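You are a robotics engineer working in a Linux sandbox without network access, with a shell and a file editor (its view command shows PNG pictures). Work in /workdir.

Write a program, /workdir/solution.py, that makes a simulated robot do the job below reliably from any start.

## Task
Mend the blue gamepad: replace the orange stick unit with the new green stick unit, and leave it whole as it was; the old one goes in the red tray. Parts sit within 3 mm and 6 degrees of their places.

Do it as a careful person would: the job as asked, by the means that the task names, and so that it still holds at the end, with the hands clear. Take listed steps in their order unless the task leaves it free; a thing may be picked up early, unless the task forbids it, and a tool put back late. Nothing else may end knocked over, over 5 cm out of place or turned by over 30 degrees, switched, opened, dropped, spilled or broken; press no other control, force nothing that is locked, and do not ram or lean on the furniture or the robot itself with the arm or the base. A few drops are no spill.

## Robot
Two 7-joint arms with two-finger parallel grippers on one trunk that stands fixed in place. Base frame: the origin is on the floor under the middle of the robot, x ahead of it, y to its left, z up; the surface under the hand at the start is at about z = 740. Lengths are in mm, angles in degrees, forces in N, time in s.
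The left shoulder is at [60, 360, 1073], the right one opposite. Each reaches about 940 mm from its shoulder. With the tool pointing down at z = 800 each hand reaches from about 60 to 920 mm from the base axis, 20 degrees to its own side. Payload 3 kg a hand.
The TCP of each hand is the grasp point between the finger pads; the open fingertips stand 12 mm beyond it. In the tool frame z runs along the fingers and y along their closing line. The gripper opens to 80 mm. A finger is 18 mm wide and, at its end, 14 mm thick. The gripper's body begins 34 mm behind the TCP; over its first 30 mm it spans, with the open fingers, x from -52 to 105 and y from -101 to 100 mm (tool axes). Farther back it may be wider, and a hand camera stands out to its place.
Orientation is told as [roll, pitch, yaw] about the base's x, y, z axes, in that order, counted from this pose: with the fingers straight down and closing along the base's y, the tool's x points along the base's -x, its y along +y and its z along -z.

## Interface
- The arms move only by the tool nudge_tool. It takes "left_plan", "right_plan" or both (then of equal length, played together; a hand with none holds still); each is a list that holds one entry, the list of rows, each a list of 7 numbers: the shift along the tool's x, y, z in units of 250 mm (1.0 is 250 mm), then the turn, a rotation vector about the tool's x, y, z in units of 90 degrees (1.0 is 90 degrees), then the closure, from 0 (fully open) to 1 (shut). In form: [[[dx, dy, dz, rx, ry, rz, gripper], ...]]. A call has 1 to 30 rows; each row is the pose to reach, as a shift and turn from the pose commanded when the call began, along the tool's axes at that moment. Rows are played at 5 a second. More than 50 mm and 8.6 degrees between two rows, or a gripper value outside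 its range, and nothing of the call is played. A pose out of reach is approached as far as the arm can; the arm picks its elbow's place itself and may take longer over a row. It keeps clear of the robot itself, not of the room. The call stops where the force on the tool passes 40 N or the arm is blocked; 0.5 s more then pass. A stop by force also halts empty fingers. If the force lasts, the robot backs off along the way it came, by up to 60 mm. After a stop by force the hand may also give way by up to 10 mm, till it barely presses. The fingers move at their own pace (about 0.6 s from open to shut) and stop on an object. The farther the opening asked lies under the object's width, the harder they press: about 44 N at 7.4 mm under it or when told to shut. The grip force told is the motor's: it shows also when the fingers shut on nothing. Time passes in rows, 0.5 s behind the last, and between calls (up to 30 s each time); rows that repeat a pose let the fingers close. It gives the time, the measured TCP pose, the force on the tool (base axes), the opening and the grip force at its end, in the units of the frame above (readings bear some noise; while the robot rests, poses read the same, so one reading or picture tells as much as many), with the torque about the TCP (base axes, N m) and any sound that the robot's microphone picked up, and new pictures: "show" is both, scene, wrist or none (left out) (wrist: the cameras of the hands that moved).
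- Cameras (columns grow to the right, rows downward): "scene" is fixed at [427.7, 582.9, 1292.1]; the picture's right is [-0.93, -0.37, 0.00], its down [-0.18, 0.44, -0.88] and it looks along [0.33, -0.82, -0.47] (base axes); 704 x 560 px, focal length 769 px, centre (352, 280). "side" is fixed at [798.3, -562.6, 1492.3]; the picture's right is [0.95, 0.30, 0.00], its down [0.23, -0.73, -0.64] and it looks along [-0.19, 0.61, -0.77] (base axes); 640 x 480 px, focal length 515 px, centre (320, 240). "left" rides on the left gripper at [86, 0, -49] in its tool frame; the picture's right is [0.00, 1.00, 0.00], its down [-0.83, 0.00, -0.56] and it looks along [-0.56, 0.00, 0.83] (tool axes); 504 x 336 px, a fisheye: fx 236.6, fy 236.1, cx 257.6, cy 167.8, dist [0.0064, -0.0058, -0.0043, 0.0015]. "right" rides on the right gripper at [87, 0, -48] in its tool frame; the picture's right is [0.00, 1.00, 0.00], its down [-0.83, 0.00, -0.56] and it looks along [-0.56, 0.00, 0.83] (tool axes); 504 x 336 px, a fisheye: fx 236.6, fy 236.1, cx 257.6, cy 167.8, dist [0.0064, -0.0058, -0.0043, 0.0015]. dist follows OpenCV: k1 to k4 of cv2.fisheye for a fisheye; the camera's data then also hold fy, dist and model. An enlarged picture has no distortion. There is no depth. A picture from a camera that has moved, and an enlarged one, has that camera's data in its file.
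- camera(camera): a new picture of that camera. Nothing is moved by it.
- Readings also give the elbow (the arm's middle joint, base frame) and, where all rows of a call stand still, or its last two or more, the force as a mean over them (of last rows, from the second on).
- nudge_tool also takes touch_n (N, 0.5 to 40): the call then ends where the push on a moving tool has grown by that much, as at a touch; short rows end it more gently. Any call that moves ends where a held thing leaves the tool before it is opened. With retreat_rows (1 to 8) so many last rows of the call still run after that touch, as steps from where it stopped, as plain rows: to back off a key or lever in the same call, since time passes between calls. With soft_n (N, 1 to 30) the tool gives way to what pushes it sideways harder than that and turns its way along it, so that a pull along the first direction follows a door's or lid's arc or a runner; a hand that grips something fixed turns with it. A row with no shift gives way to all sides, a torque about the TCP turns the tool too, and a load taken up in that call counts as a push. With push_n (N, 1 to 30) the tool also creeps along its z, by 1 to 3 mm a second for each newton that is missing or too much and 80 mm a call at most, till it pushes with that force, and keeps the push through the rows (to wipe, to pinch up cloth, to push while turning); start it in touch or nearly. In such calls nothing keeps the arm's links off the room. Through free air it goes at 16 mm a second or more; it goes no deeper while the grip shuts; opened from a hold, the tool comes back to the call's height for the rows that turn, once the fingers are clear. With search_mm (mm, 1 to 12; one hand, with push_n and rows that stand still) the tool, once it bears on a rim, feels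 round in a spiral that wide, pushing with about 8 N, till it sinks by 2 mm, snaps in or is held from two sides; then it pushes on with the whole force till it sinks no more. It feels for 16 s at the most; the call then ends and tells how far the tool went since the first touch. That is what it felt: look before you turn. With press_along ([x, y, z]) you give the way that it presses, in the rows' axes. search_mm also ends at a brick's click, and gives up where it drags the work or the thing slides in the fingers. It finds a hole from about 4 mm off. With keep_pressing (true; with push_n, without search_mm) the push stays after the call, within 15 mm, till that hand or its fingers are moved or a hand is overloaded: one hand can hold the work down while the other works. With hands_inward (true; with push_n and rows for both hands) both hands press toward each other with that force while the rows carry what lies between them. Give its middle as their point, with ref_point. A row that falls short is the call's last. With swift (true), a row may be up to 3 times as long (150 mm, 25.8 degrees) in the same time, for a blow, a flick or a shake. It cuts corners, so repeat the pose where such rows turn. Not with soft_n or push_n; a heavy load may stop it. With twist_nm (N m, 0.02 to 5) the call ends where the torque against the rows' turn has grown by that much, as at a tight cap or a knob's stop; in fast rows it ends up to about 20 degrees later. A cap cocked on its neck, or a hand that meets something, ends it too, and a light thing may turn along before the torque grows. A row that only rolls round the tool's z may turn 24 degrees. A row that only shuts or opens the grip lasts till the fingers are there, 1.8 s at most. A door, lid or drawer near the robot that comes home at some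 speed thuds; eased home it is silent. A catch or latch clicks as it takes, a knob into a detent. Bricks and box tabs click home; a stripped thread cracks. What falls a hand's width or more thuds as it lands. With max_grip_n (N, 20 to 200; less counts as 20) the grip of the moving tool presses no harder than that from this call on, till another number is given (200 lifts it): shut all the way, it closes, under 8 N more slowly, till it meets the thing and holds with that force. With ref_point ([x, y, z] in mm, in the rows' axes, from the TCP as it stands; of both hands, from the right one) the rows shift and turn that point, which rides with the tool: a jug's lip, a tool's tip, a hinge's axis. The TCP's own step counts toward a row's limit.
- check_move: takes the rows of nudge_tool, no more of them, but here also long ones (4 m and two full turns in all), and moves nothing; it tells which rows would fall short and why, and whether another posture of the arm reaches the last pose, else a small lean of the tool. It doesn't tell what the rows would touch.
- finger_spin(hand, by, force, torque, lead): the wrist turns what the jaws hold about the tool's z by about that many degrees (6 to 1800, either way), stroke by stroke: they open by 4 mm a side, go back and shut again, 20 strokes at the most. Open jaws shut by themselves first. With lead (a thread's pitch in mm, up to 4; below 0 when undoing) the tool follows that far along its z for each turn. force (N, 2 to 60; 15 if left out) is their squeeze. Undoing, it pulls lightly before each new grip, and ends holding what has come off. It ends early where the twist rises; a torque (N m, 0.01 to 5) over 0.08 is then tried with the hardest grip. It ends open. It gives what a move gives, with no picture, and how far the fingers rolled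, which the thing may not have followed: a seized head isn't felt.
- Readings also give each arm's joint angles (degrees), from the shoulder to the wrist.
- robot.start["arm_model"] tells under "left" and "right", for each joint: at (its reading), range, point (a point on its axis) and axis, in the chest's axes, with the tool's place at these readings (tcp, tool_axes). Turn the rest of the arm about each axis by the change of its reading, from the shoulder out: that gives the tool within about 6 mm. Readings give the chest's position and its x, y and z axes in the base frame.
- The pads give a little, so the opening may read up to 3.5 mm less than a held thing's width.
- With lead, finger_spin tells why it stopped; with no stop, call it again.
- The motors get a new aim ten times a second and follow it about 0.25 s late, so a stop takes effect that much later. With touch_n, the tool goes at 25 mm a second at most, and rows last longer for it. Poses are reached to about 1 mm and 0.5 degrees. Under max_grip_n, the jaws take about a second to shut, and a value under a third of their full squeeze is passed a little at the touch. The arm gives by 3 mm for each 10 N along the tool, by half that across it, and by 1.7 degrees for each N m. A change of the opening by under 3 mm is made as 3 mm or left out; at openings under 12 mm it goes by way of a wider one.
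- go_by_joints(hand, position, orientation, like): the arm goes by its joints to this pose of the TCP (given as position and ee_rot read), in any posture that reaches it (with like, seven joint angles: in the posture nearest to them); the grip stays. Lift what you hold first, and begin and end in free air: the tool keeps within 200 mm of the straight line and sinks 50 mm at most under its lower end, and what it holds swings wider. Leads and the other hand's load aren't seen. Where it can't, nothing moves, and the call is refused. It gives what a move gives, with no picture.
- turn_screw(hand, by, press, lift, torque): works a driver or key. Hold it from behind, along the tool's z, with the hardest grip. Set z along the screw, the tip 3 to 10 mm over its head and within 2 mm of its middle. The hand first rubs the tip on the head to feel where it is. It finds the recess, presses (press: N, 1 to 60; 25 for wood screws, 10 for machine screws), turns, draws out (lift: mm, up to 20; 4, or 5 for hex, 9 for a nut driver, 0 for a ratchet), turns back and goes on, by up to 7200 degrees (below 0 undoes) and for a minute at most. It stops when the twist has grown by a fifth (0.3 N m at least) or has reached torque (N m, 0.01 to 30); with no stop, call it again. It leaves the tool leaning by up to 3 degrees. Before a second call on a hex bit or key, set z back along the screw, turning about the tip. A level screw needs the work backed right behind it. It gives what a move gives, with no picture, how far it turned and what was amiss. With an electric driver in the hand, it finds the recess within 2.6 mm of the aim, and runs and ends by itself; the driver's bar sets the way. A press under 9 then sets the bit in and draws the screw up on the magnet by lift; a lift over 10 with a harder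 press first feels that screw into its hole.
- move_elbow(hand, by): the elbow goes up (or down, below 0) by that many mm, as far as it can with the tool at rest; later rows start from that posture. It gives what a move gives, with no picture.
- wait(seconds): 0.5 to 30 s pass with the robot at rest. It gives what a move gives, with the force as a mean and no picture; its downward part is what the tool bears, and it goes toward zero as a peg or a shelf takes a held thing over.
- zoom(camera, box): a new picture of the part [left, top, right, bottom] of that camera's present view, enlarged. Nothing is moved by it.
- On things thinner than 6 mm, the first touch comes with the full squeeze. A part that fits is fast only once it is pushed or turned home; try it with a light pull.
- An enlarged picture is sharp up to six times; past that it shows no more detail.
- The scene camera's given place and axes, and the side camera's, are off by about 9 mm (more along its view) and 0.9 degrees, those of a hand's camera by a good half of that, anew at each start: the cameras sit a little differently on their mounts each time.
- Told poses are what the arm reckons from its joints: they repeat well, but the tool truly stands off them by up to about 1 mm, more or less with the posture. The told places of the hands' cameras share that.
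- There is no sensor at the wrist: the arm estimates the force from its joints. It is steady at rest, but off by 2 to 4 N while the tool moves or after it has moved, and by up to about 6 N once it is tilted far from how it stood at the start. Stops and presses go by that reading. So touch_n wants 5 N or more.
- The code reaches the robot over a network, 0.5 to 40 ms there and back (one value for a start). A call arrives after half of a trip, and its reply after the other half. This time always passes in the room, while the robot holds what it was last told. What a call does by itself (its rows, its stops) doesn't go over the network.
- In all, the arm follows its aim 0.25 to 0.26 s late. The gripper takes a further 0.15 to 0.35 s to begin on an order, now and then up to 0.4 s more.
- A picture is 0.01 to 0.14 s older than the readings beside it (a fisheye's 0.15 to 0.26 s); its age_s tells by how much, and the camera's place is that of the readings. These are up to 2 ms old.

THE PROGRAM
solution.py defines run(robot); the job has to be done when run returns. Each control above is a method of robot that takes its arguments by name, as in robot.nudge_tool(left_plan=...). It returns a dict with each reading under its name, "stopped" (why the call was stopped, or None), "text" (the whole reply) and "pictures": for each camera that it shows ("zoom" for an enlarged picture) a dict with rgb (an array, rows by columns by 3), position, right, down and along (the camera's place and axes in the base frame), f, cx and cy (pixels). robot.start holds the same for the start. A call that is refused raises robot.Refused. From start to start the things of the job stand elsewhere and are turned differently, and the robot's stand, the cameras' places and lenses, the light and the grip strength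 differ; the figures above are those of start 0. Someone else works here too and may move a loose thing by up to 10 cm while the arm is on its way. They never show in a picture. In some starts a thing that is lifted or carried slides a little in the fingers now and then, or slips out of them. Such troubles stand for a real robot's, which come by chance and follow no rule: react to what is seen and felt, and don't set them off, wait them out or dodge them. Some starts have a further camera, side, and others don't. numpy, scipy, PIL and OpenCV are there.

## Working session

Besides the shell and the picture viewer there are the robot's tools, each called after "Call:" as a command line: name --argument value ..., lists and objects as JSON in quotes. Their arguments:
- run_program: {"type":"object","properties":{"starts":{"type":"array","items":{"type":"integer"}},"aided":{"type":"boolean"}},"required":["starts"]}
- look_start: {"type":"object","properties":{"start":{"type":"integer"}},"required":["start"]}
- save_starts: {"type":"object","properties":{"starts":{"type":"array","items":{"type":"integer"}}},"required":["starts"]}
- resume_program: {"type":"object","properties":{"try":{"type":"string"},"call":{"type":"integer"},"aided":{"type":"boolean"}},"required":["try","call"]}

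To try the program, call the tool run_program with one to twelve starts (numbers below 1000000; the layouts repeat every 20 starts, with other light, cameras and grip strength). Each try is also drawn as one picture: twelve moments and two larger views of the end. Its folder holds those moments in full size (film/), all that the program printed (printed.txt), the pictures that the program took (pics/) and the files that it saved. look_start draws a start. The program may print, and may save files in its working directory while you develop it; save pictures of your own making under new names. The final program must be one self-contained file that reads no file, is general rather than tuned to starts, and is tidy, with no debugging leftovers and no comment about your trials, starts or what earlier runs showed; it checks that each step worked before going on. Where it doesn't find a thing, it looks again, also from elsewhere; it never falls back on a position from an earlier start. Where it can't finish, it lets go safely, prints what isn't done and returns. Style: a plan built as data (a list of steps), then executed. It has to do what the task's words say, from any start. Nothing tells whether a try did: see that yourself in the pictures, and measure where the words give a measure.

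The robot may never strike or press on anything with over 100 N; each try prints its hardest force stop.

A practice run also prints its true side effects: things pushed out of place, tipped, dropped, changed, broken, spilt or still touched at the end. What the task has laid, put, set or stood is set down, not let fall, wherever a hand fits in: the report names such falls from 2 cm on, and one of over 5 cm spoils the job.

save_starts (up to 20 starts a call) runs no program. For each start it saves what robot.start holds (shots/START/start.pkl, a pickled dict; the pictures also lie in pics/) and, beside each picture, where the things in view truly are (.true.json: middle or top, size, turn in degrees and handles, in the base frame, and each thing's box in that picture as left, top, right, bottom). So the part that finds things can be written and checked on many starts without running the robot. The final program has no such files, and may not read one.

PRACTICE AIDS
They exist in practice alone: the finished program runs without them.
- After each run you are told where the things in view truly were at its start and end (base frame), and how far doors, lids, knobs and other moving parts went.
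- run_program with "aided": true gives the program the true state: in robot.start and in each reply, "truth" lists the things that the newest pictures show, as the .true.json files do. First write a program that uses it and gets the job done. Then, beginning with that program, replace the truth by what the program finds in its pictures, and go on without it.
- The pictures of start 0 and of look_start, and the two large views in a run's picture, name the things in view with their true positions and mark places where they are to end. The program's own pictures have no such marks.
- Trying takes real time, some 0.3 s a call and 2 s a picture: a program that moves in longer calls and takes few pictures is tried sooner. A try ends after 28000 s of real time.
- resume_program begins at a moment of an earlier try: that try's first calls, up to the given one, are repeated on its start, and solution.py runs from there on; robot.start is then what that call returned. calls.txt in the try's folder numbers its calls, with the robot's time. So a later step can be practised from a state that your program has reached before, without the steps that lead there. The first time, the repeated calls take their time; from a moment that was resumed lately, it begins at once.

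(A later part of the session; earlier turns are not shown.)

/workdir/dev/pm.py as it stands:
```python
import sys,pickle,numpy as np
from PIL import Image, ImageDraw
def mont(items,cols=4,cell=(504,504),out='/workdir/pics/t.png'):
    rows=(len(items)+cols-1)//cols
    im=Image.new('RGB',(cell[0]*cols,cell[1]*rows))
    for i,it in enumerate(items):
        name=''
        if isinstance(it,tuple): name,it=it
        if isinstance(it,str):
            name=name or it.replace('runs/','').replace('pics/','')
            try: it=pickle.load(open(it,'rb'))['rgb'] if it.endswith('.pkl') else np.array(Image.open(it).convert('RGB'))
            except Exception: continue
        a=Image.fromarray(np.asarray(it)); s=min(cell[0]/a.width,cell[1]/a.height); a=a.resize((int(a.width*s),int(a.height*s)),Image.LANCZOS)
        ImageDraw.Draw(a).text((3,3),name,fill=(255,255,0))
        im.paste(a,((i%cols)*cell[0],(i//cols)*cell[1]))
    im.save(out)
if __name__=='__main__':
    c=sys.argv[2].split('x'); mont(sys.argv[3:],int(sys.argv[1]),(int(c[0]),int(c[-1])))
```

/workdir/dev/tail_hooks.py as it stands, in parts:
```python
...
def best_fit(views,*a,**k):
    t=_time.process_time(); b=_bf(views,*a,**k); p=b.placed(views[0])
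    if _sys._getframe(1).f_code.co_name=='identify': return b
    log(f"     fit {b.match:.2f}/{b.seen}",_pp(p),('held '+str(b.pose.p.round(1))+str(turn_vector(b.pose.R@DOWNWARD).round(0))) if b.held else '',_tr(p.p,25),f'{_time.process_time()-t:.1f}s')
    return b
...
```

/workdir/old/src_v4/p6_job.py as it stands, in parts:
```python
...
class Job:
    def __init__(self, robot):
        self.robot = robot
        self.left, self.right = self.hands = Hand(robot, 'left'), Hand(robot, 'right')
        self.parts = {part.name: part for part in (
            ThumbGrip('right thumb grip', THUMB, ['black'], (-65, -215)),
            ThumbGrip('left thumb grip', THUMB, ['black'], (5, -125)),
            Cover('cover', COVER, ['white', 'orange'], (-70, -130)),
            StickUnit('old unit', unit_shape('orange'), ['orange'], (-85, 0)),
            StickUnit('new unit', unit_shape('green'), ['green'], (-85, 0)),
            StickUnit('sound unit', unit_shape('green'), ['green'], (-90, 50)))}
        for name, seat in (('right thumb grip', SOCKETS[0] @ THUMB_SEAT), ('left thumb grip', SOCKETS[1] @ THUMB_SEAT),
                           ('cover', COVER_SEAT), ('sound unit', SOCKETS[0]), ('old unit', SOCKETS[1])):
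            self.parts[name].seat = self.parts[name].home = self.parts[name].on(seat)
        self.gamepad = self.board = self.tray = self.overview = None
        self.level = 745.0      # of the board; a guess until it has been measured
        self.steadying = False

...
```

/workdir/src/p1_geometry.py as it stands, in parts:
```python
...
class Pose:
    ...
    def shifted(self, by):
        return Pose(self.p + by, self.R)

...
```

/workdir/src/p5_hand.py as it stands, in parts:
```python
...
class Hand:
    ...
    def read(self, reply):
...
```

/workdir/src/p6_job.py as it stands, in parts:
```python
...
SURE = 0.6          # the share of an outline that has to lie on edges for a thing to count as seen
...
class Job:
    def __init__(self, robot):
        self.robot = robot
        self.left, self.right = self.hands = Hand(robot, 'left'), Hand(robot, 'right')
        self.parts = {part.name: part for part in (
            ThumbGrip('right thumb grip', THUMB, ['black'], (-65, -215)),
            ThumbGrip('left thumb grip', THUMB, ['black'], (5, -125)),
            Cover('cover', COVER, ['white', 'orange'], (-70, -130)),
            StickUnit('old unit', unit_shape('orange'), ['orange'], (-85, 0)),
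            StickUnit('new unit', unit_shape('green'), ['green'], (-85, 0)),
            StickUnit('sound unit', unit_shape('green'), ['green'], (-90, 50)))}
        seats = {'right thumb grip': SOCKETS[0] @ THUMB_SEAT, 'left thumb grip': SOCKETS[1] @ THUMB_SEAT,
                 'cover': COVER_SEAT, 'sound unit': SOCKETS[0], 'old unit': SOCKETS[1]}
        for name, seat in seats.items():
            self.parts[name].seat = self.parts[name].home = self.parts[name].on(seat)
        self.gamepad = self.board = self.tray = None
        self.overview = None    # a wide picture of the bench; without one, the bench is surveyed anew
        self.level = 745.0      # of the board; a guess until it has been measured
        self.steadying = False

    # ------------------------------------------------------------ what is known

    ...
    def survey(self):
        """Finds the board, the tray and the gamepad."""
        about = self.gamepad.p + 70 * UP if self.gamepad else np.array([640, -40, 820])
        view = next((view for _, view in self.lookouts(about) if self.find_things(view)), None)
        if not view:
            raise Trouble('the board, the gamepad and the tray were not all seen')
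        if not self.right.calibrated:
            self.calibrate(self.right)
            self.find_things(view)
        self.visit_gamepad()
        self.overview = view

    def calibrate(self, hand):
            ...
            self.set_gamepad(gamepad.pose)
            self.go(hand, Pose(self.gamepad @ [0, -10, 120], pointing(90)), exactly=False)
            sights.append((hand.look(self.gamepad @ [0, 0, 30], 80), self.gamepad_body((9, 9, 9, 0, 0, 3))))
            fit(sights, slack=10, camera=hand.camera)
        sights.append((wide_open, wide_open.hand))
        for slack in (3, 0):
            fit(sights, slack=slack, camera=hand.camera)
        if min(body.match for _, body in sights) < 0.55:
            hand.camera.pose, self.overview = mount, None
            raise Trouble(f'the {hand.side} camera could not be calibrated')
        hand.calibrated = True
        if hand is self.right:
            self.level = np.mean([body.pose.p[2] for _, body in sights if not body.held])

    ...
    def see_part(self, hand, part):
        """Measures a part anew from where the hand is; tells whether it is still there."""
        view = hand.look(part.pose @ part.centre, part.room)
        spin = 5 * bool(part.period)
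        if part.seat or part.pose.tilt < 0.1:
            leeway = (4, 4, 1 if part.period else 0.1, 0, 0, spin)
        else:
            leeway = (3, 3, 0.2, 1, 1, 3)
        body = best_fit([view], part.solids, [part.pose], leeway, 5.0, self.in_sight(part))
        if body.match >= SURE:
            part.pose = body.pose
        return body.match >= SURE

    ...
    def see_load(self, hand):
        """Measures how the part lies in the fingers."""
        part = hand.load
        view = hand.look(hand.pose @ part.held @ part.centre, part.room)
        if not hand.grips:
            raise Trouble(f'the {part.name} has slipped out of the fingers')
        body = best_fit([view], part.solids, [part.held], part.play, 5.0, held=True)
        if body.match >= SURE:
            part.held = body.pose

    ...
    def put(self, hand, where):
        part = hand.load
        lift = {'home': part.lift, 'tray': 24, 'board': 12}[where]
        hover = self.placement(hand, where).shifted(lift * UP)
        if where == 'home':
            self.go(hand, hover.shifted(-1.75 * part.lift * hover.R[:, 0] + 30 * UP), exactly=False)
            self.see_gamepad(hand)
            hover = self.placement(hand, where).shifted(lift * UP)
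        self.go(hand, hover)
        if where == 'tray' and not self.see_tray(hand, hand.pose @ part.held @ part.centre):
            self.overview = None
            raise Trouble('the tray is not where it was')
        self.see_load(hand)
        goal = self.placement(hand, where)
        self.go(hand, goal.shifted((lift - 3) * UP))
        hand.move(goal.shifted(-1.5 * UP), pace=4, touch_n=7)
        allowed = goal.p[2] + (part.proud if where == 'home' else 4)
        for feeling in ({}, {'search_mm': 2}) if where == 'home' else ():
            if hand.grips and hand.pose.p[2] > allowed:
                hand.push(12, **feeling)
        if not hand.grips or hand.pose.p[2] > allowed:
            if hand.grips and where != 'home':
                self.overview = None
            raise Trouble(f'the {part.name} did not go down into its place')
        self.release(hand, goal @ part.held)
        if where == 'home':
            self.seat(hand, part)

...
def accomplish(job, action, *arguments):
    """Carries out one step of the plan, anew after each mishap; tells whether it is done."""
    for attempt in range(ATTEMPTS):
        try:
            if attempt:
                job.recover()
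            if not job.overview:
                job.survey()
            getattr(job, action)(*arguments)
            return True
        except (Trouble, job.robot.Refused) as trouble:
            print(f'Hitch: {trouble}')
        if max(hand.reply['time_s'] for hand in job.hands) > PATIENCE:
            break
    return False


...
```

```bash
cd /workdir && python3 - <<'EOF'
import re
def sub(path, old, new):
    s=open(path).read(); assert s.count(old)==1,(path,old,s.count(old)); open(path,'w').write(s.replace(old,new))
J='src/p6_job.py'
sub(J,'''        """Measures how the part lies in the fingers."""
''','''        """Measures how the part lies in the fingers, toward whose tips it may also have slid."""
''')
sub(J,"""        if body.match >= SURE:
            part.held = body.pose
""","""        lower = [part.held.shifted([0, 0, depth]) for depth in (3, 6, 9, 12)]
        slid = best_fit([view], part.solids, lower, (0.15, 0.2, 3, *part.play[3:]), 0, held=True)
        if slid.pose.p[2] > max(part.held.p[2], body.pose.p[2]) + 2 and slid.match > body.match - 0.05:
            body = slid
        if body.match >= SURE:
            part.held = body.pose
""")
sub(J,"part.proud if where == 'home' else 4)","part.proud if where == 'home' else 12)")
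sub(J,"""        self.gamepad = self.board = self.tray = None
        self.overview = None    # a wide picture of the bench; without one, the bench is surveyed anew
""","""        self.gamepad = self.board = self.tray = self.overview = None
""")
sub(J,"        self.steadying = False\n\n    # ---","        self.surveyed = self.steadying = False\n\n    # ---")
sub(J,"hand.camera.pose, self.overview = mount, None","hand.camera.pose, self.surveyed = mount, False")
sub(J,"        self.overview = view\n","        self.overview, self.surveyed = view, True\n")
sub(J,"if not job.overview:","if not job.surveyed:")
s=open(J).read().replace("self.overview = None\n            ","self.surveyed = False\n            ").replace("self.overview = None\n        raise","self.surveyed = False\n        raise")
open(J,'w').write(s)
EOF
grep -n "overview\|surveyed" src/*.py; sed -n '/drop right thumb grip at \[624/,+60p' runs/036_start16/log.txt | grep -v "^#" | cut -c1-150
```

```text
src/p6_job.py:27:        self.gamepad = self.board = self.tray = self.overview = None
src/p6_job.py:29:        self.surveyed = self.steadying = False
src/p6_job.py:61:        spot = bare_spot(self.overview, self.board, self.gamepad @ [*berth, 0], part.room, taken)
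src/p6_job.py:143:        self.overview, self.surveyed = view, True
src/p6_job.py:174:            hand.camera.pose, self.surveyed = mount, False
src/p6_job.py:188:            self.surveyed = False
src/p6_job.py:313:        self.surveyed = False
src/p6_job.py:419:            self.surveyed = False
src/p6_job.py:485:            self.surveyed = False
src/p6_job.py:497:                self.surveyed = False
src/p6_job.py:631:            if not job.surveyed:
@@@@@ drop right thumb grip at [624. -40. 843.] open 17.8
!!!!! the right hand did not get where it was sent
PRINT Hitch: the right hand did not get where it was sent
===== right thumb grip home
  view 129 right lookouts<search
  view 130 right candidates:right_thumb_grip<search
     ident 0.97/88 [623.9 -33.3 795.6] y20 t165 green[626,-32,772]y-90t0 black[626,-33,787]y-89t3 0.9s
  view 131 right candidates:right_thumb_grip<search
     ident 0.42/92 [622.8 -62.  791.3] y-74 t90 green[626,-68,772]y-90t0 stick[629,-50,771]y-90t0 0.8s
  view 132 right candidates:right_thumb_grip<search
     ident 0.59/88 [637.2   0.9 783.4] y123 t56  0.9s
  view 133 right candidates:right_thumb_grip<search
     ident 0.00/0 [ 657.5 -100.6  754.8] y0 t0  1.0s
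  view 134 right candidates:right_thumb_grip<search
     ident 0.50/56 [639.8   1.4 778. ] y88 t174  0.8s
  view 135 right candidates:right_thumb_grip<search
     ident 0.00/12 [671.6 -97.7 753.9] y-0 t2  1.0s
  view 136 right candidates:right_thumb_grip<search
     ident 0.59/100 [ 687.4 -224.3  775.2] y2 t24  0.9s
  view 137 right candidates:right_thumb_grip<search
     ident 0.00/103 [609.1 212.5 753.5] y-0 t12  1.1s
  view 138 right candidates:right_thumb_grip<search
     ident 0.45/102 [698.2 231.7 758.1] y-3 t24  1.2s
  view 139 right candidates:right_thumb_grip<search
     ident 0.00/98 [ 605.5 -308.3  755.3] y-1 t2  0.8s
  view 140 right examine:right_thumb_grip<search
  view 141 right examine:right_thumb_grip<search
     ident 0.44/188 [ 689.6 -224.   773.5] y-67 t109  2.0s
  view 142 right examine:right_thumb_grip<search
  view 143 right examine:right_thumb_grip<search
     ident 0.48/107 [641.2   4.7 775.6] y143 t175  2.2s
     ident 0.43/161 [620.3  -7.  787.1] y5 t32  1.9s
     ident 0.42/160 [621.6  -0.6 792.1] y-89 t41  4.0s
  view 144 right lookouts<search
  view 145 right candidates:right_thumb_grip<search
     ident 0.97/89 [623.5 -33.4 796.6] y26 t168 green[626,-32,772]y-90t0 black[626,-33,787]y-89t3 0.9s
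  view 146 right candidates:right_thumb_grip<search
     ident 0.60/88 [631.3   0.5 785.2] y-3 t12  0.8s
  view 147 right candidates:right_thumb_grip<search
     ident 0.00/12 [671.2 -97.3 754. ] y1 t2  0.8s
  view 148 right candidates:right_thumb_grip<search
     ident 0.38/96 [ 651.4 -224.4  776.4] y-105 t174  0.8s
  view 149 right candidates:right_thumb_grip<search
     ident 0.47/96 [ 692.9 -232.3  775.8] y-4 t162 orange[707,-244,765]y-90t0 1.1s
  view 150 right candidates:right_thumb_grip<search
     ident 0.61/104 [590.9 183.9 794.6] y150 t90  1.0s
  view 151 right candidates:right_thumb_grip<search
     ident 0.42/100 [661.8 188.1 792.9] y162 t161  0.8s
  view 152 right candidates:right_thumb_grip<search
     ident 0.53/106 [ 588.4 -277.7  795. ] y-156 t91  0.8s
  view 153 right candidates:right_thumb_grip<search
     ident 0.34/101 [ 657.9 -284.   794.5] y1 t17  1.1s
  view 154 right examine:right_thumb_grip<search
```

```bash
cd /workdir && sed -n '/drop new unit/,+45p' runs/036_start17/log.txt | cut -c1-170; python3 dev/jb.py 4 400 036_start17= r47 r56 r57 r61 036_start16= r130 r131 r140 r141
```

```text
@@@@@ drop new unit at [626.  18. 810.] open 0.0
!!!!! the right hand did not get where it was sent
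PRINT Hitch: the right hand did not get where it was sent
#243 t287 r 6 [626.1  17.6 849.7] y-0p-2 err [-0.4  0.2  0.1] 0.1 F [-1  2 -1] E [ 257 -189 1269] o 0.0 g 25.1  
===== new unit home
#244 t288 r 1 [625.9  17.4 821.8] y-0p0 err [-0.4  0.2 -0.4] 0.3 F [-3 -1  1] E [ 269 -184 1252] o 0.0 g 25.4  
#245 t290 r 1 [625.8  17.5 821.7] y-0p0 err [-0.3  0.1 -0.3] 0.2 F [-3 -1  1] E [ 269 -184 1252] o 36.0 g 0.1  
  view 47 right see_part:new_unit<see_from_above
     fit 0.43/127 [628.9  18.5 788.9] y-1.5 t0.0  green[621,21,768]y65t97 0.1s
#249 t294 r 5 [586.1  17.6 926.7] y0p0 err [-0.4  0.3  0.1] 0.2 F [ 1  2 -1] E [ 219 -215 1319] o 36.0 g 0.0  
  view 48 right lookouts<search
  view 49 right candidates:new_unit<search
     ident 0.63/158 [629.2  15.9 774.5] y155 t14 green[621,21,768]y65t97 blue[621,0,760]y-90t0 1.3s
  view 50 right candidates:new_unit<search
     ident 0.75/141 [625.3  16.1 781. ] y157 t17 green[621,21,768]y65t97 1.1s
  view 51 right candidates:new_unit<search
     ident 0.00/47 [631.3 -19.9 764.7] y-0 t1 green[626,-18,772]y-90t0 blue[621,0,760]y-90t0 1.2s
  view 52 right candidates:new_unit<search
     ident 0.00/22 [622.5 -16.4 754.5] y171 t89 green[626,-18,772]y-90t0 blue[621,0,760]y-90t0 1.2s
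  view 53 right candidates:new_unit<search
     ident 0.00/7 [654.1 -48.4 757.4] y30 t90  1.2s
#262 t309 r 9 [625.3  16.1 823.9] y-45p-15 err [ 0.4 -0.1  0.3] 0.1 F [-3  0  0] E [ 229 -140 1246] o 36.0 g 0.0  
#263 t311 r 1 [625.4  16.  824. ] y-45p-15 err [ 0.2 -0.1  0.2] 0.1 F [-3  0  0] E [ 228 -140 1246] o 80.0 g 0.0  
  view 54 right examine:new_unit<search
#266 t316 r 15 [625.3  16.1 823.9] y45p-15 err [-0.4 -0.3  0. ] 0.3 F [-1  1  2] E [ 288 -238 1273] o 80.0 g 0.1  
  view 55 right examine:new_unit<search
     ident 0.67/266 [636.4  13.6 770.2] y-13 t82 green[621,21,768]y65t97 blue[621,0,760]y-90t0 2.9s
     ident 0.67/267 [636.4  13.6 770.2] y-13 t82 green[621,21,768]y65t97 blue[621,0,760]y-90t0 2.3s
     ident 0.64/267 [636.5  13.4 770.8] y-14 t79 green[621,21,768]y65t97 blue[621,0,760]y-90t0 9.7s
#269 t337 r 19 [629.2  15.9 817.4] y-80p-15 err [-0.1  0.5 -0. ] 0.1 F [ 1  0 -2] E [ 234 -124 1216] o 80.0 g 0.1  
  view 56 right examine:new_unit<search
#272 t342 r 15 [629.2  15.9 817.4] y10p-15 err [-0.4  0.7 -0.1] 0.3 F [-2  0  0] E [ 261 -189 1266] o 80.0 g 0.1  
  view 57 right examine:new_unit<search
     ident 0.63/227 [636.1  13.7 769.3] y-13 t86 green[621,21,768]y65t97 blue[621,0,760]y-90t0 3.1s
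     ident 0.86/249 [620.   20.9 768.7] y142 t94 green[621,21,768]y65t97 blue[621,0,760]y-90t0 2.6s
!!!!! the new unit lies where no hand can take it
PRINT Hitch: the new unit lies where no hand can take it
#277 t354 r 6 [629.1  16.1 857.4] y10p-15 err [-0.1  0.2 -0.1] 0.2 F [-1  2  0] E [ 248 -200 1287] o 80.0 g 0.1  
===== new unit home
#279 t356 r 5 [567.3  26.9 926.7] y0p0 err [ 0.1  0.2 -0.2] 0.2 F [-1  0  0] E [ 216 -223 1325] o 80.0 g 0.1  
  view 58 right lookouts<search
  view 59 right candidates:new_unit<search
     ident 0.95/132 [620.6  21.3 768.7] y140 t98 green[621,21,768]y65t97 blue[621,0,760]y-90t0 1.4s
#284 t364 r 13 [620.6  21.3 811.6] y-80p-15 err [ 0.3 -0.3 -0.2] 0.3 F [ 0  0 -2] E [ 242 -134 1222] o 80.0 g 0.2  
  view 60 right examine:new_unit<search
#287 t368 r 15 [620.6  21.3 811.6] y10p-15 err [ 0.3 -0.6  0.1] 0.3 F [-3  1 -2] E [ 268 -199 1266] o 80.0 g 0.1  
```

View /workdir/pics/t.png

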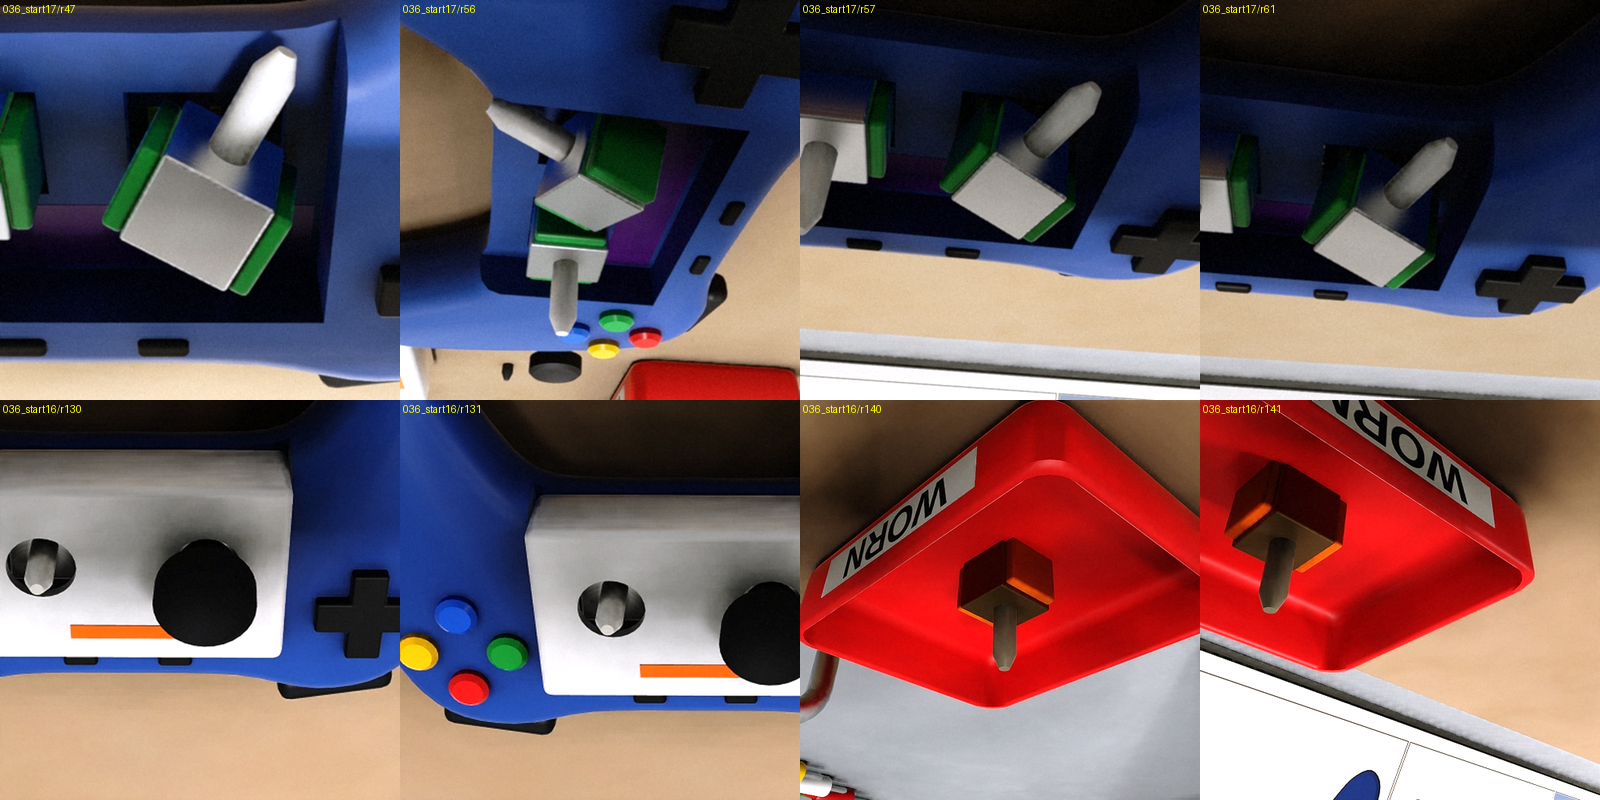

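```bash
cd /workdir && cat build.sh && wc -l src/* && ls dev old
```

```text
#!/bin/bash
# usage: build.sh [test-file]   (no argument: the clean program; "dev": with logging)
cd /workdir
cat src/p*.py > solution.py
if [ -n "$1" ]; then cat dev/tail_hooks.py >> solution.py; cat dev/$1.py >> solution.py; fi
python3 -c "import ast;ast.parse(open('/workdir/solution.py').read())"
  124 src/p1_geometry.py
  243 src/p2_vision.py
   70 src/p3_shapes.py
  100 src/p4_finding.py
  113 src/p5_hand.py
   82 src/p5_parts.py
  649 src/p6_job.py
 1381 total
dev:
G1.json
G2.json
G4.json
G6.json
G7.json
ba0.py
cal.py
cams.pkl
core.py
drops.py
elbow.py
elbow2.py
f1.py
f2.py
g1.py
g2.py
g3.py
g4.py
g5.py
g6.py
g7.py
gaineval.py
geo.py
ideval.py
idshow.py
idt.py
jb.py
jolt.py
lean.py
lib0.py
mont.py
none.py
o1.py
ortho.py
pm.py
shove.py
slides.py
slideval.py
smoke.py
snap.py
stick.py
sumlog.py
t1.py
tail_hooks.py
thumbs.py
vis.py

old:
src_v1
src_v2
src_v3
src_v4
```

```bash
cd /workdir && cat src/p1_geometry* src/p2*
```

```text
"""Mends the gamepad: thumb grips and cover off, orange stick unit into the tray, green one in,
cover and thumb grips back on. Things are found by fitting their outlines to the hands' pictures."""
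from collections import namedtuple
from contextlib import suppress

import cv2
import numpy as np
from scipy.ndimage import map_coordinates, maximum_filter1d
from scipy.spatial import ConvexHull
from scipy.spatial.transform import Rotation

UP = np.array([0.0, 0.0, 1.0])
DOWNWARD = np.diag([-1.0, 1.0, -1.0])


# ---------------------------------------------------------------- geometry

def turn(vector):
    """The rotation matrix of a rotation vector in degrees."""
    return Rotation.from_rotvec(np.array(vector, float), degrees=True).as_matrix()


def turn_vector(matrix):
    return Rotation.from_matrix(matrix).as_rotvec(degrees=True)


def wrap(angle, period=360.0):
    return (angle + period / 2) % period - period / 2


class Pose:
    """A place p and axes R; `pose @ x` carries a pose or points into the outer frame."""

    def __init__(self, p=(0, 0, 0), R=np.eye(3)):
        self.p, self.R = np.array(p, float), np.array(R, float)

    def __matmul__(self, other):
        if isinstance(other, Pose):
            return Pose(self.p + self.R @ other.p, self.R @ other.R)
        return self.p + np.asarray(other, float) @ self.R.T

    def inverse(self):
        return Pose(-self.R.T @ self.p, self.R.T)

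    def shifted(self, by):
        return Pose(self.p + by, self.R)

    def nudged(self, step):
        """Shifted by step[:3] and turned by step[3:], both in the outer frame's axes."""
        return Pose(self.p + step[:3], turn(step[3:]) @ self.R)

    @property
    def yaw(self):
        return np.degrees(np.arctan2(self.R[1, 0] - self.R[0, 1], self.R[0, 0] + self.R[1, 1]))

    @property
    def tilt(self):
        return np.degrees(np.arccos(np.clip(self.R[2, 2], -1, 1)))


def upright(p, yaw=0.0):
    return Pose(p, turn(yaw * UP))


def between(start, goal, pace):
    """Poses of a tool, `pace` mm apart, up to the goal; it turns by way of its downward pose."""
    first, last = (np.r_[pose.p, turn_vector(pose.R @ DOWNWARD)] for pose in (start, goal))
    count = int(max(np.linalg.norm((last - first)[:3]) / pace, np.linalg.norm((last - first)[3:]) / 7.5)) + 1
    return [Pose(step[:3], turn(step[3:]) @ DOWNWARD) for step in np.linspace(first, last, count + 1)[1:]]


class Solid:
    """A convex piece of a thing. Its outline stands out in `tint`; without one it only hides."""

    def __init__(self, points, tint=None):
        self.points, self.tint = np.array(points, float), tint
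        self.planes = np.unique(ConvexHull(self.points).equations.round(6), axis=0)
        self.middle = self.points.mean(axis=0)
        self.radius = np.linalg.norm(self.points - self.middle, axis=1).max()

    def entry(self, origins, rays, margin=0.0):
        """How far along each ray it is first met, if grown by `margin`; infinite for a miss."""
        gap = margin - (origins @ self.planes[:, :3].T + self.planes[:, 3])
        rate = rays @ self.planes[:, :3].T
        along = gap / np.where(np.abs(rate) < 1e-9, 1e-9, rate)
        near = np.where(rate <= -1e-9, along, 0).max(axis=1)
        far = np.where(rate > -1e-9, along, np.inf).min(axis=1)
        return np.where(near < far, near, np.inf)


def entries(solids, origin, rays):
    """Those of the solids that rays from a point come near, each with how far along they enter it."""
    offsets = np.array([solid.middle for solid in solids]) - origin
    passing = (offsets ** 2).sum(axis=1) - ((rays @ offsets.T) ** 2).max(axis=0, initial=0)
    return [(solid, solid.entry(origin, rays)) for solid, gap in zip(solids, passing) if gap < solid.radius ** 2]


def block(xs, ys, zs, tint=None):
    return Solid([(x, y, z) for x in xs for y in ys for z in zs], tint)


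def lathed(x, y, profile, tint=None):
    """A round, upright solid from (radius, height) pairs."""
    angles = np.linspace(0, 2 * np.pi, 28, endpoint=False)
    return Solid([(x + r * np.cos(a), y + r * np.sin(a), z) for r, z in profile for a in angles], tint)


def moved(solids, pose):
    return [Solid(pose @ solid.points, solid.tint) for solid in solids]


def headway(points, bodies, margin):
    """How high each point stands over the bodies, if those are grown by `margin`."""
    heights = np.full(len(points), np.inf)
    for body in bodies:
        inward = body.pose.inverse()
        above = inward @ (points + 500 * UP)
        down = inward.R @ -UP
        for solid in body.solids:
            offsets = solid.middle - above
            near = (offsets ** 2).sum(axis=1) - (offsets @ down) ** 2 < (solid.radius + 2 * margin) ** 2
            if near.any():
                heights[near] = np.minimum(heights[near], solid.entry(above[near], down, margin) - 500)
    return heights


# ---------------------------------------------------------------- pictures

TINTS = {
    'not blue': lambda r, g, b: np.maximum(r, g) - b,
    'warm': lambda r, g, b: r - b,
    'light': lambda r, g, b: (r + g + b) / 3,
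    'dark': lambda r, g, b: -np.maximum(np.maximum(r, g), b),
    'white': lambda r, g, b: np.minimum(np.minimum(r, g), b),
    'green': lambda r, g, b: 200 * (g - np.maximum(r, b)) / (r + g + b + 40),
    'orange': lambda r, g, b: 300 * np.minimum(r - g, 3 * (g - b)) / (r + g + b + 40),
}


class Camera:
    """A hand's camera: its pose on the tool, its wide lens and the gains that make grey grey."""

    def __init__(self, picture, tool):
        axes = np.array([picture['right'], picture['down'], picture['along']], float).T
        self.pose = tool.inverse() @ Pose(picture['position'], Rotation.from_matrix(axes).as_matrix())
        self.leeway = np.array([5, 5, 5, 1, 1, 1.0])
        self.wide = picture
        pixels = np.asarray(picture['rgb'], np.float32).reshape(-1, 3)
        pixels = pixels[pixels.min(axis=1) > 25]
        level = pixels.mean(axis=1, keepdims=True)
        self.gains = 172 / np.median(level) / np.median(pixels / level, axis=0)


class View:
    """One picture, with the pose and the shape of the hand that took it."""

    def __init__(self, picture, camera, tool, hand):
        self.rgb = np.asarray(picture['rgb'], np.float32) * camera.gains
        self.camera, self.tool, self.hand = camera, tool, hand
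        self.focal = np.array([picture['f'], picture.get('fy', picture['f'])], float)
        self.centre = np.array([picture['cx'], picture['cy']], float) - 0.5
        self.bend = [*picture['dist'][::-1], 1] if picture.get('model') == 'fisheye' else None
        self.tinted = {}

    @property
    def eye(self):
        return self.tool @ self.camera.pose

    def project(self, points):
        eye = self.eye
        q = (np.asarray(points, float) - eye.p) @ eye.R
        if self.bend is None:
            return self.centre + self.focal * q[..., :2] / np.maximum(q[..., 2:], 1.0)
        radius = np.maximum(np.hypot(q[..., 0], q[..., 1]), 1e-9)
        angle = np.arctan2(radius, q[..., 2])
        scale = angle * np.polyval(self.bend, angle ** 2) / radius
        return self.centre + self.focal * q[..., :2] * scale[..., None]

    def rays(self, pixels):
        q = (np.asarray(pixels, float) - self.centre) / self.focal
        depth = np.ones_like(q[..., :1])
        if self.bend is not None:
            angle = radius = np.maximum(np.linalg.norm(q, axis=-1, keepdims=True), 1e-9)
            for _ in range(4):
                angle = radius / np.polyval(self.bend, angle ** 2)
            q, depth = q * np.sin(angle) / radius, np.cos(angle)
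        rays = np.concatenate([q, depth], -1) @ self.eye.R.T
        return rays / np.linalg.norm(rays, axis=-1, keepdims=True)

    def on_level(self, pixels, z):
        rays, origin = self.rays(pixels), self.eye.p
        return origin + rays * (z - origin[2]) / rays[..., 2:]

    def pixels_per_mm(self, point):
        return self.focal[0] / max((point - self.eye.p) @ self.eye.R[:, 2], 30.0)

    def holds(self, pixels, margin=0):
        return ((pixels >= margin) & (pixels <= np.array(self.rgb.shape[1::-1]) - 1 - margin)).all(-1)

    def sample(self, tint, pixels, blur):
        if (tint, blur) not in self.tinted:
            plain = TINTS[tint](*np.moveaxis(self.rgb, -1, 0))
            self.tinted[tint, blur] = cv2.GaussianBlur(plain, (0, 0), blur)
        return cv2.remap(self.tinted[tint, blur], pixels.astype(np.float32), None, cv2.INTER_LINEAR,
                         borderMode=cv2.BORDER_REPLICATE)

    def fall(self, tint, inner, outer, blur):
        """How much a tint falls from the inner to the outer pixels; for 'any', how the colour changes."""
        if tint == 'any':
            return np.hypot(self.fall('light', inner, outer, blur), self.fall('warm', inner, outer, blur)) * 0.7
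        return self.sample(tint, inner, blur) - self.sample(tint, outer, blur)


# ---------------------------------------------------------------- fitting shapes to pictures

class Body:
    """A shape at a pose: in the base frame or, if `held`, in the tool's. A fit may shift and
    turn it by about `leeway` (mm and degrees in that frame's axes; 0 keeps it fixed)."""

    def __init__(self, solids, pose, leeway=(0,) * 6, held=False):
        self.solids, self.pose, self.held = solids, pose, held
        self.leeway = np.array(leeway, float)
        self.match = self.seen = 0.0

    def placed(self, view):
        return view.tool @ self.pose if self.held else self.pose

    def evidence(self):
        """How much speaks for the fitted pose: a long outline on edges says more than a short one."""
        return (self.match - 0.4) * np.sqrt(self.seen)


class Outline:
    """Points on those rims of a body that a view should show, and the edges found near them."""

    def __init__(self, view, body, others=()):
        self.view, self.body = view, body
        pose = body.placed(view)
        self.scale = view.pixels_per_mm(pose.p)
        rims = [self.rim(solid, pose) for solid in body.solids if solid.tint]
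        self.points, self.normals, self.tints = (np.concatenate(part) for part in zip(*rims))
        self.pixels = view.project(pose @ self.points)
        self.keep(view.holds(self.pixels, 3))
        self.keep(~self.hidden(pose, [body, view.hand, *others]))
        self.edges, self.weights = self.pixels, np.zeros(len(self.pixels))

    def rim(self, solid, pose):
        pixels = self.view.project(pose @ solid.points)
        start = cv2.convexHull(pixels.astype(np.float32), returnPoints=False).ravel()
        end = np.roll(start, -1)
        sides = pixels[end] - pixels[start]
        lengths = np.maximum(np.linalg.norm(sides, axis=1), 1e-6)
        marks = np.r_[0, np.cumsum(lengths)]
        count = int(np.clip(marks[-1] / max(2.0, 0.8 * self.scale), 8, 240))
        at = (np.arange(count) + 0.5) * marks[-1] / count
        side = np.searchsorted(marks, at) - 1
        share = ((at - marks[side]) / lengths[side])[:, None]
        points = solid.points[start[side]] * (1 - share) + solid.points[end[side]] * share
        normals = (sides[:, ::-1] * [1, -1] / lengths[:, None])[side]
        return points, normals, np.full(count, solid.tint, 'U12')

    def keep(self, chosen):
        self.points, self.normals = self.points[chosen], self.normals[chosen]
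        self.tints, self.pixels = self.tints[chosen], self.pixels[chosen]

    def hidden(self, pose, bodies):
        """Which points lie behind a solid, or in front of one of their own tint."""
        origin = self.view.eye.p
        distance = np.linalg.norm(pose @ self.points - origin, axis=1)
        rays = self.view.rays(self.pixels + self.normals * max(1.0, 0.6 * self.scale))
        lost = np.zeros(len(rays), bool)
        for body in set(bodies):
            inward = body.placed(self.view).inverse()
            for solid, entry in entries(body.solids, inward @ origin, rays @ inward.R.T):
                lost |= (entry < distance - 1.5) | (np.isfinite(entry) & (self.tints == solid.tint))
        return lost

    def steps(self, shifts, width):
        """The fall of the tint across each point (rows) when moved by each of the shifts."""
        falls = np.zeros(shifts.shape[:2])
        for tint in set(self.tints):
            mine = self.tints == tint
            at = self.pixels[mine, None] + shifts[mine]
            across = self.normals[mine, None] * width
            falls[mine] = self.view.fall(tint, at - across, at + across, width)
        return falls

    def slide(self, slack, steps=16):
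        """Moves the whole outline by up to `slack` mm to where it fits best; gives its score."""
        if len(self.pixels) < 6:
            return 0.0
        pace = max(1.0, round(max(0.5, slack / steps) * self.scale))
        line = np.arange(-round(slack * self.scale / pace), round(slack * self.scale / pace) + 1) * pace
        shifts = np.stack(np.meshgrid(line, line), -1).reshape(-1, 2)
        falls = self.steps(np.broadcast_to(shifts, (len(self.pixels), *shifts.shape)), pace)
        scores = np.average(np.tanh(falls / 15), axis=0, weights=np.where(self.tints == 'any', 0.3, 1))
        self.pixels = self.pixels + shifts[scores.argmax()]
        return scores.max()

    def promise(self, slack):
        """A quick, rough score of how well the outline can be slid onto edges."""
        self.keep(slice(None, None, 1 + len(self.pixels) // 60))
        return self.slide(slack, 10)

    def find_edges(self, reach):
        """Looks across each point, `reach` mm either way, for a near and strong edge."""
        span = max(2.0, reach * self.scale)
        line = np.arange(-np.ceil(span * 2) - 1, np.ceil(span * 2) + 2) / 2
        falls = self.steps(self.normals[:, None] * line[:, None], 1.0)
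        middle = falls[:, 1:-1]
        peaks = np.where((middle >= falls[:, :-2]) & (middle > falls[:, 2:]), np.maximum(middle, 0), 0)
        best = (peaks * np.exp(-(line[1:-1] / span) ** 2)).argmax(axis=1)
        rows = np.arange(len(best))
        before, top, after = (falls[rows, best + k] for k in range(3))
        fine = 0.25 * (before - after) / np.minimum(before - 2 * top + after, -1e-6)
        self.edges = self.pixels + self.normals * (line[best + 1] + np.clip(fine, -0.25, 0.25))[:, None]
        self.weights = np.clip((peaks[rows, best] - 2) / 8, 0, 1)

    def misses(self):
        """How far (mm) each point stands off its edge."""
        pixels = self.view.project(self.body.placed(self.view) @ self.points)
        return ((pixels - self.edges) * self.normals).sum(axis=1) / self.scale

    def hits(self):
        """Which points lie on their edges."""
        return (np.abs(self.misses()) < max(0.45, 0.8 / self.scale)) & (self.weights > 0.1)


def settle(outlines, movers, origins, softness):
    """Robust least squares on the poses of the movers, each tied to its origin by its leeway."""
    free = [(mover, axis) for mover in movers for axis in np.flatnonzero(mover.leeway)]
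    weights = np.concatenate([outline.weights for outline in outlines])
    ties = np.array([mover.leeway[axis] ** -2 for mover, axis in free])
    for _ in range(3):
        misses = np.concatenate([outline.misses() for outline in outlines])
        slopes, strain = [], []
        for mover, axis in free:
            pose, origin = mover.pose, origins[mover]
            mover.pose = pose.nudged(np.eye(6)[axis] * 0.01)
            slopes.append((np.concatenate([outline.misses() for outline in outlines]) - misses) / 0.01)
            mover.pose = pose
            strain.append(np.r_[pose.p - origin.p, turn_vector(pose.R @ origin.R.T)][axis])
        slopes = np.array(slopes)
        trust = weights / (1 + (misses / softness) ** 2) ** 2 / 0.4 ** 2
        stiffness = (slopes * trust) @ slopes.T + np.diag(ties)
        step = -np.linalg.solve(stiffness, slopes @ (trust * misses) + ties * strain)
        for (mover, axis), amount in zip(free, step):
            mover.pose = mover.pose.nudged(np.eye(6)[axis] * amount)


def fit(sights, others=(), slack=0.0, camera=None):
    """Fits bodies (and the camera's mount, if given) to pictures; sights are (view, body) pairs.
    Each body is left with `match`, the share of its outline that lies on edges, and `seen`."""
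    bodies = list(dict.fromkeys(body for _, body in sights))
    movers = bodies + ([camera] if camera else [])
    origins = {mover: mover.pose for mover in movers}
    for round_number, reach in enumerate((1.6, 1.6, 1.0, 0.6)):
        outlines = [Outline(view, body, others) for view, body in sights]
        for outline in outlines:
            if slack and round_number == 0:
                outline.slide(slack)
            outline.find_edges(reach)
        if any(mover.leeway.any() for mover in movers):
            settle(outlines, movers, origins, reach / 2 + (slack if round_number == 0 else 0))
    for body in bodies:
        hits = np.concatenate([outline.hits() for outline in outlines if outline.body is body])
        body.seen, body.match = len(hits), hits.sum() / max(len(hits), 20)
```

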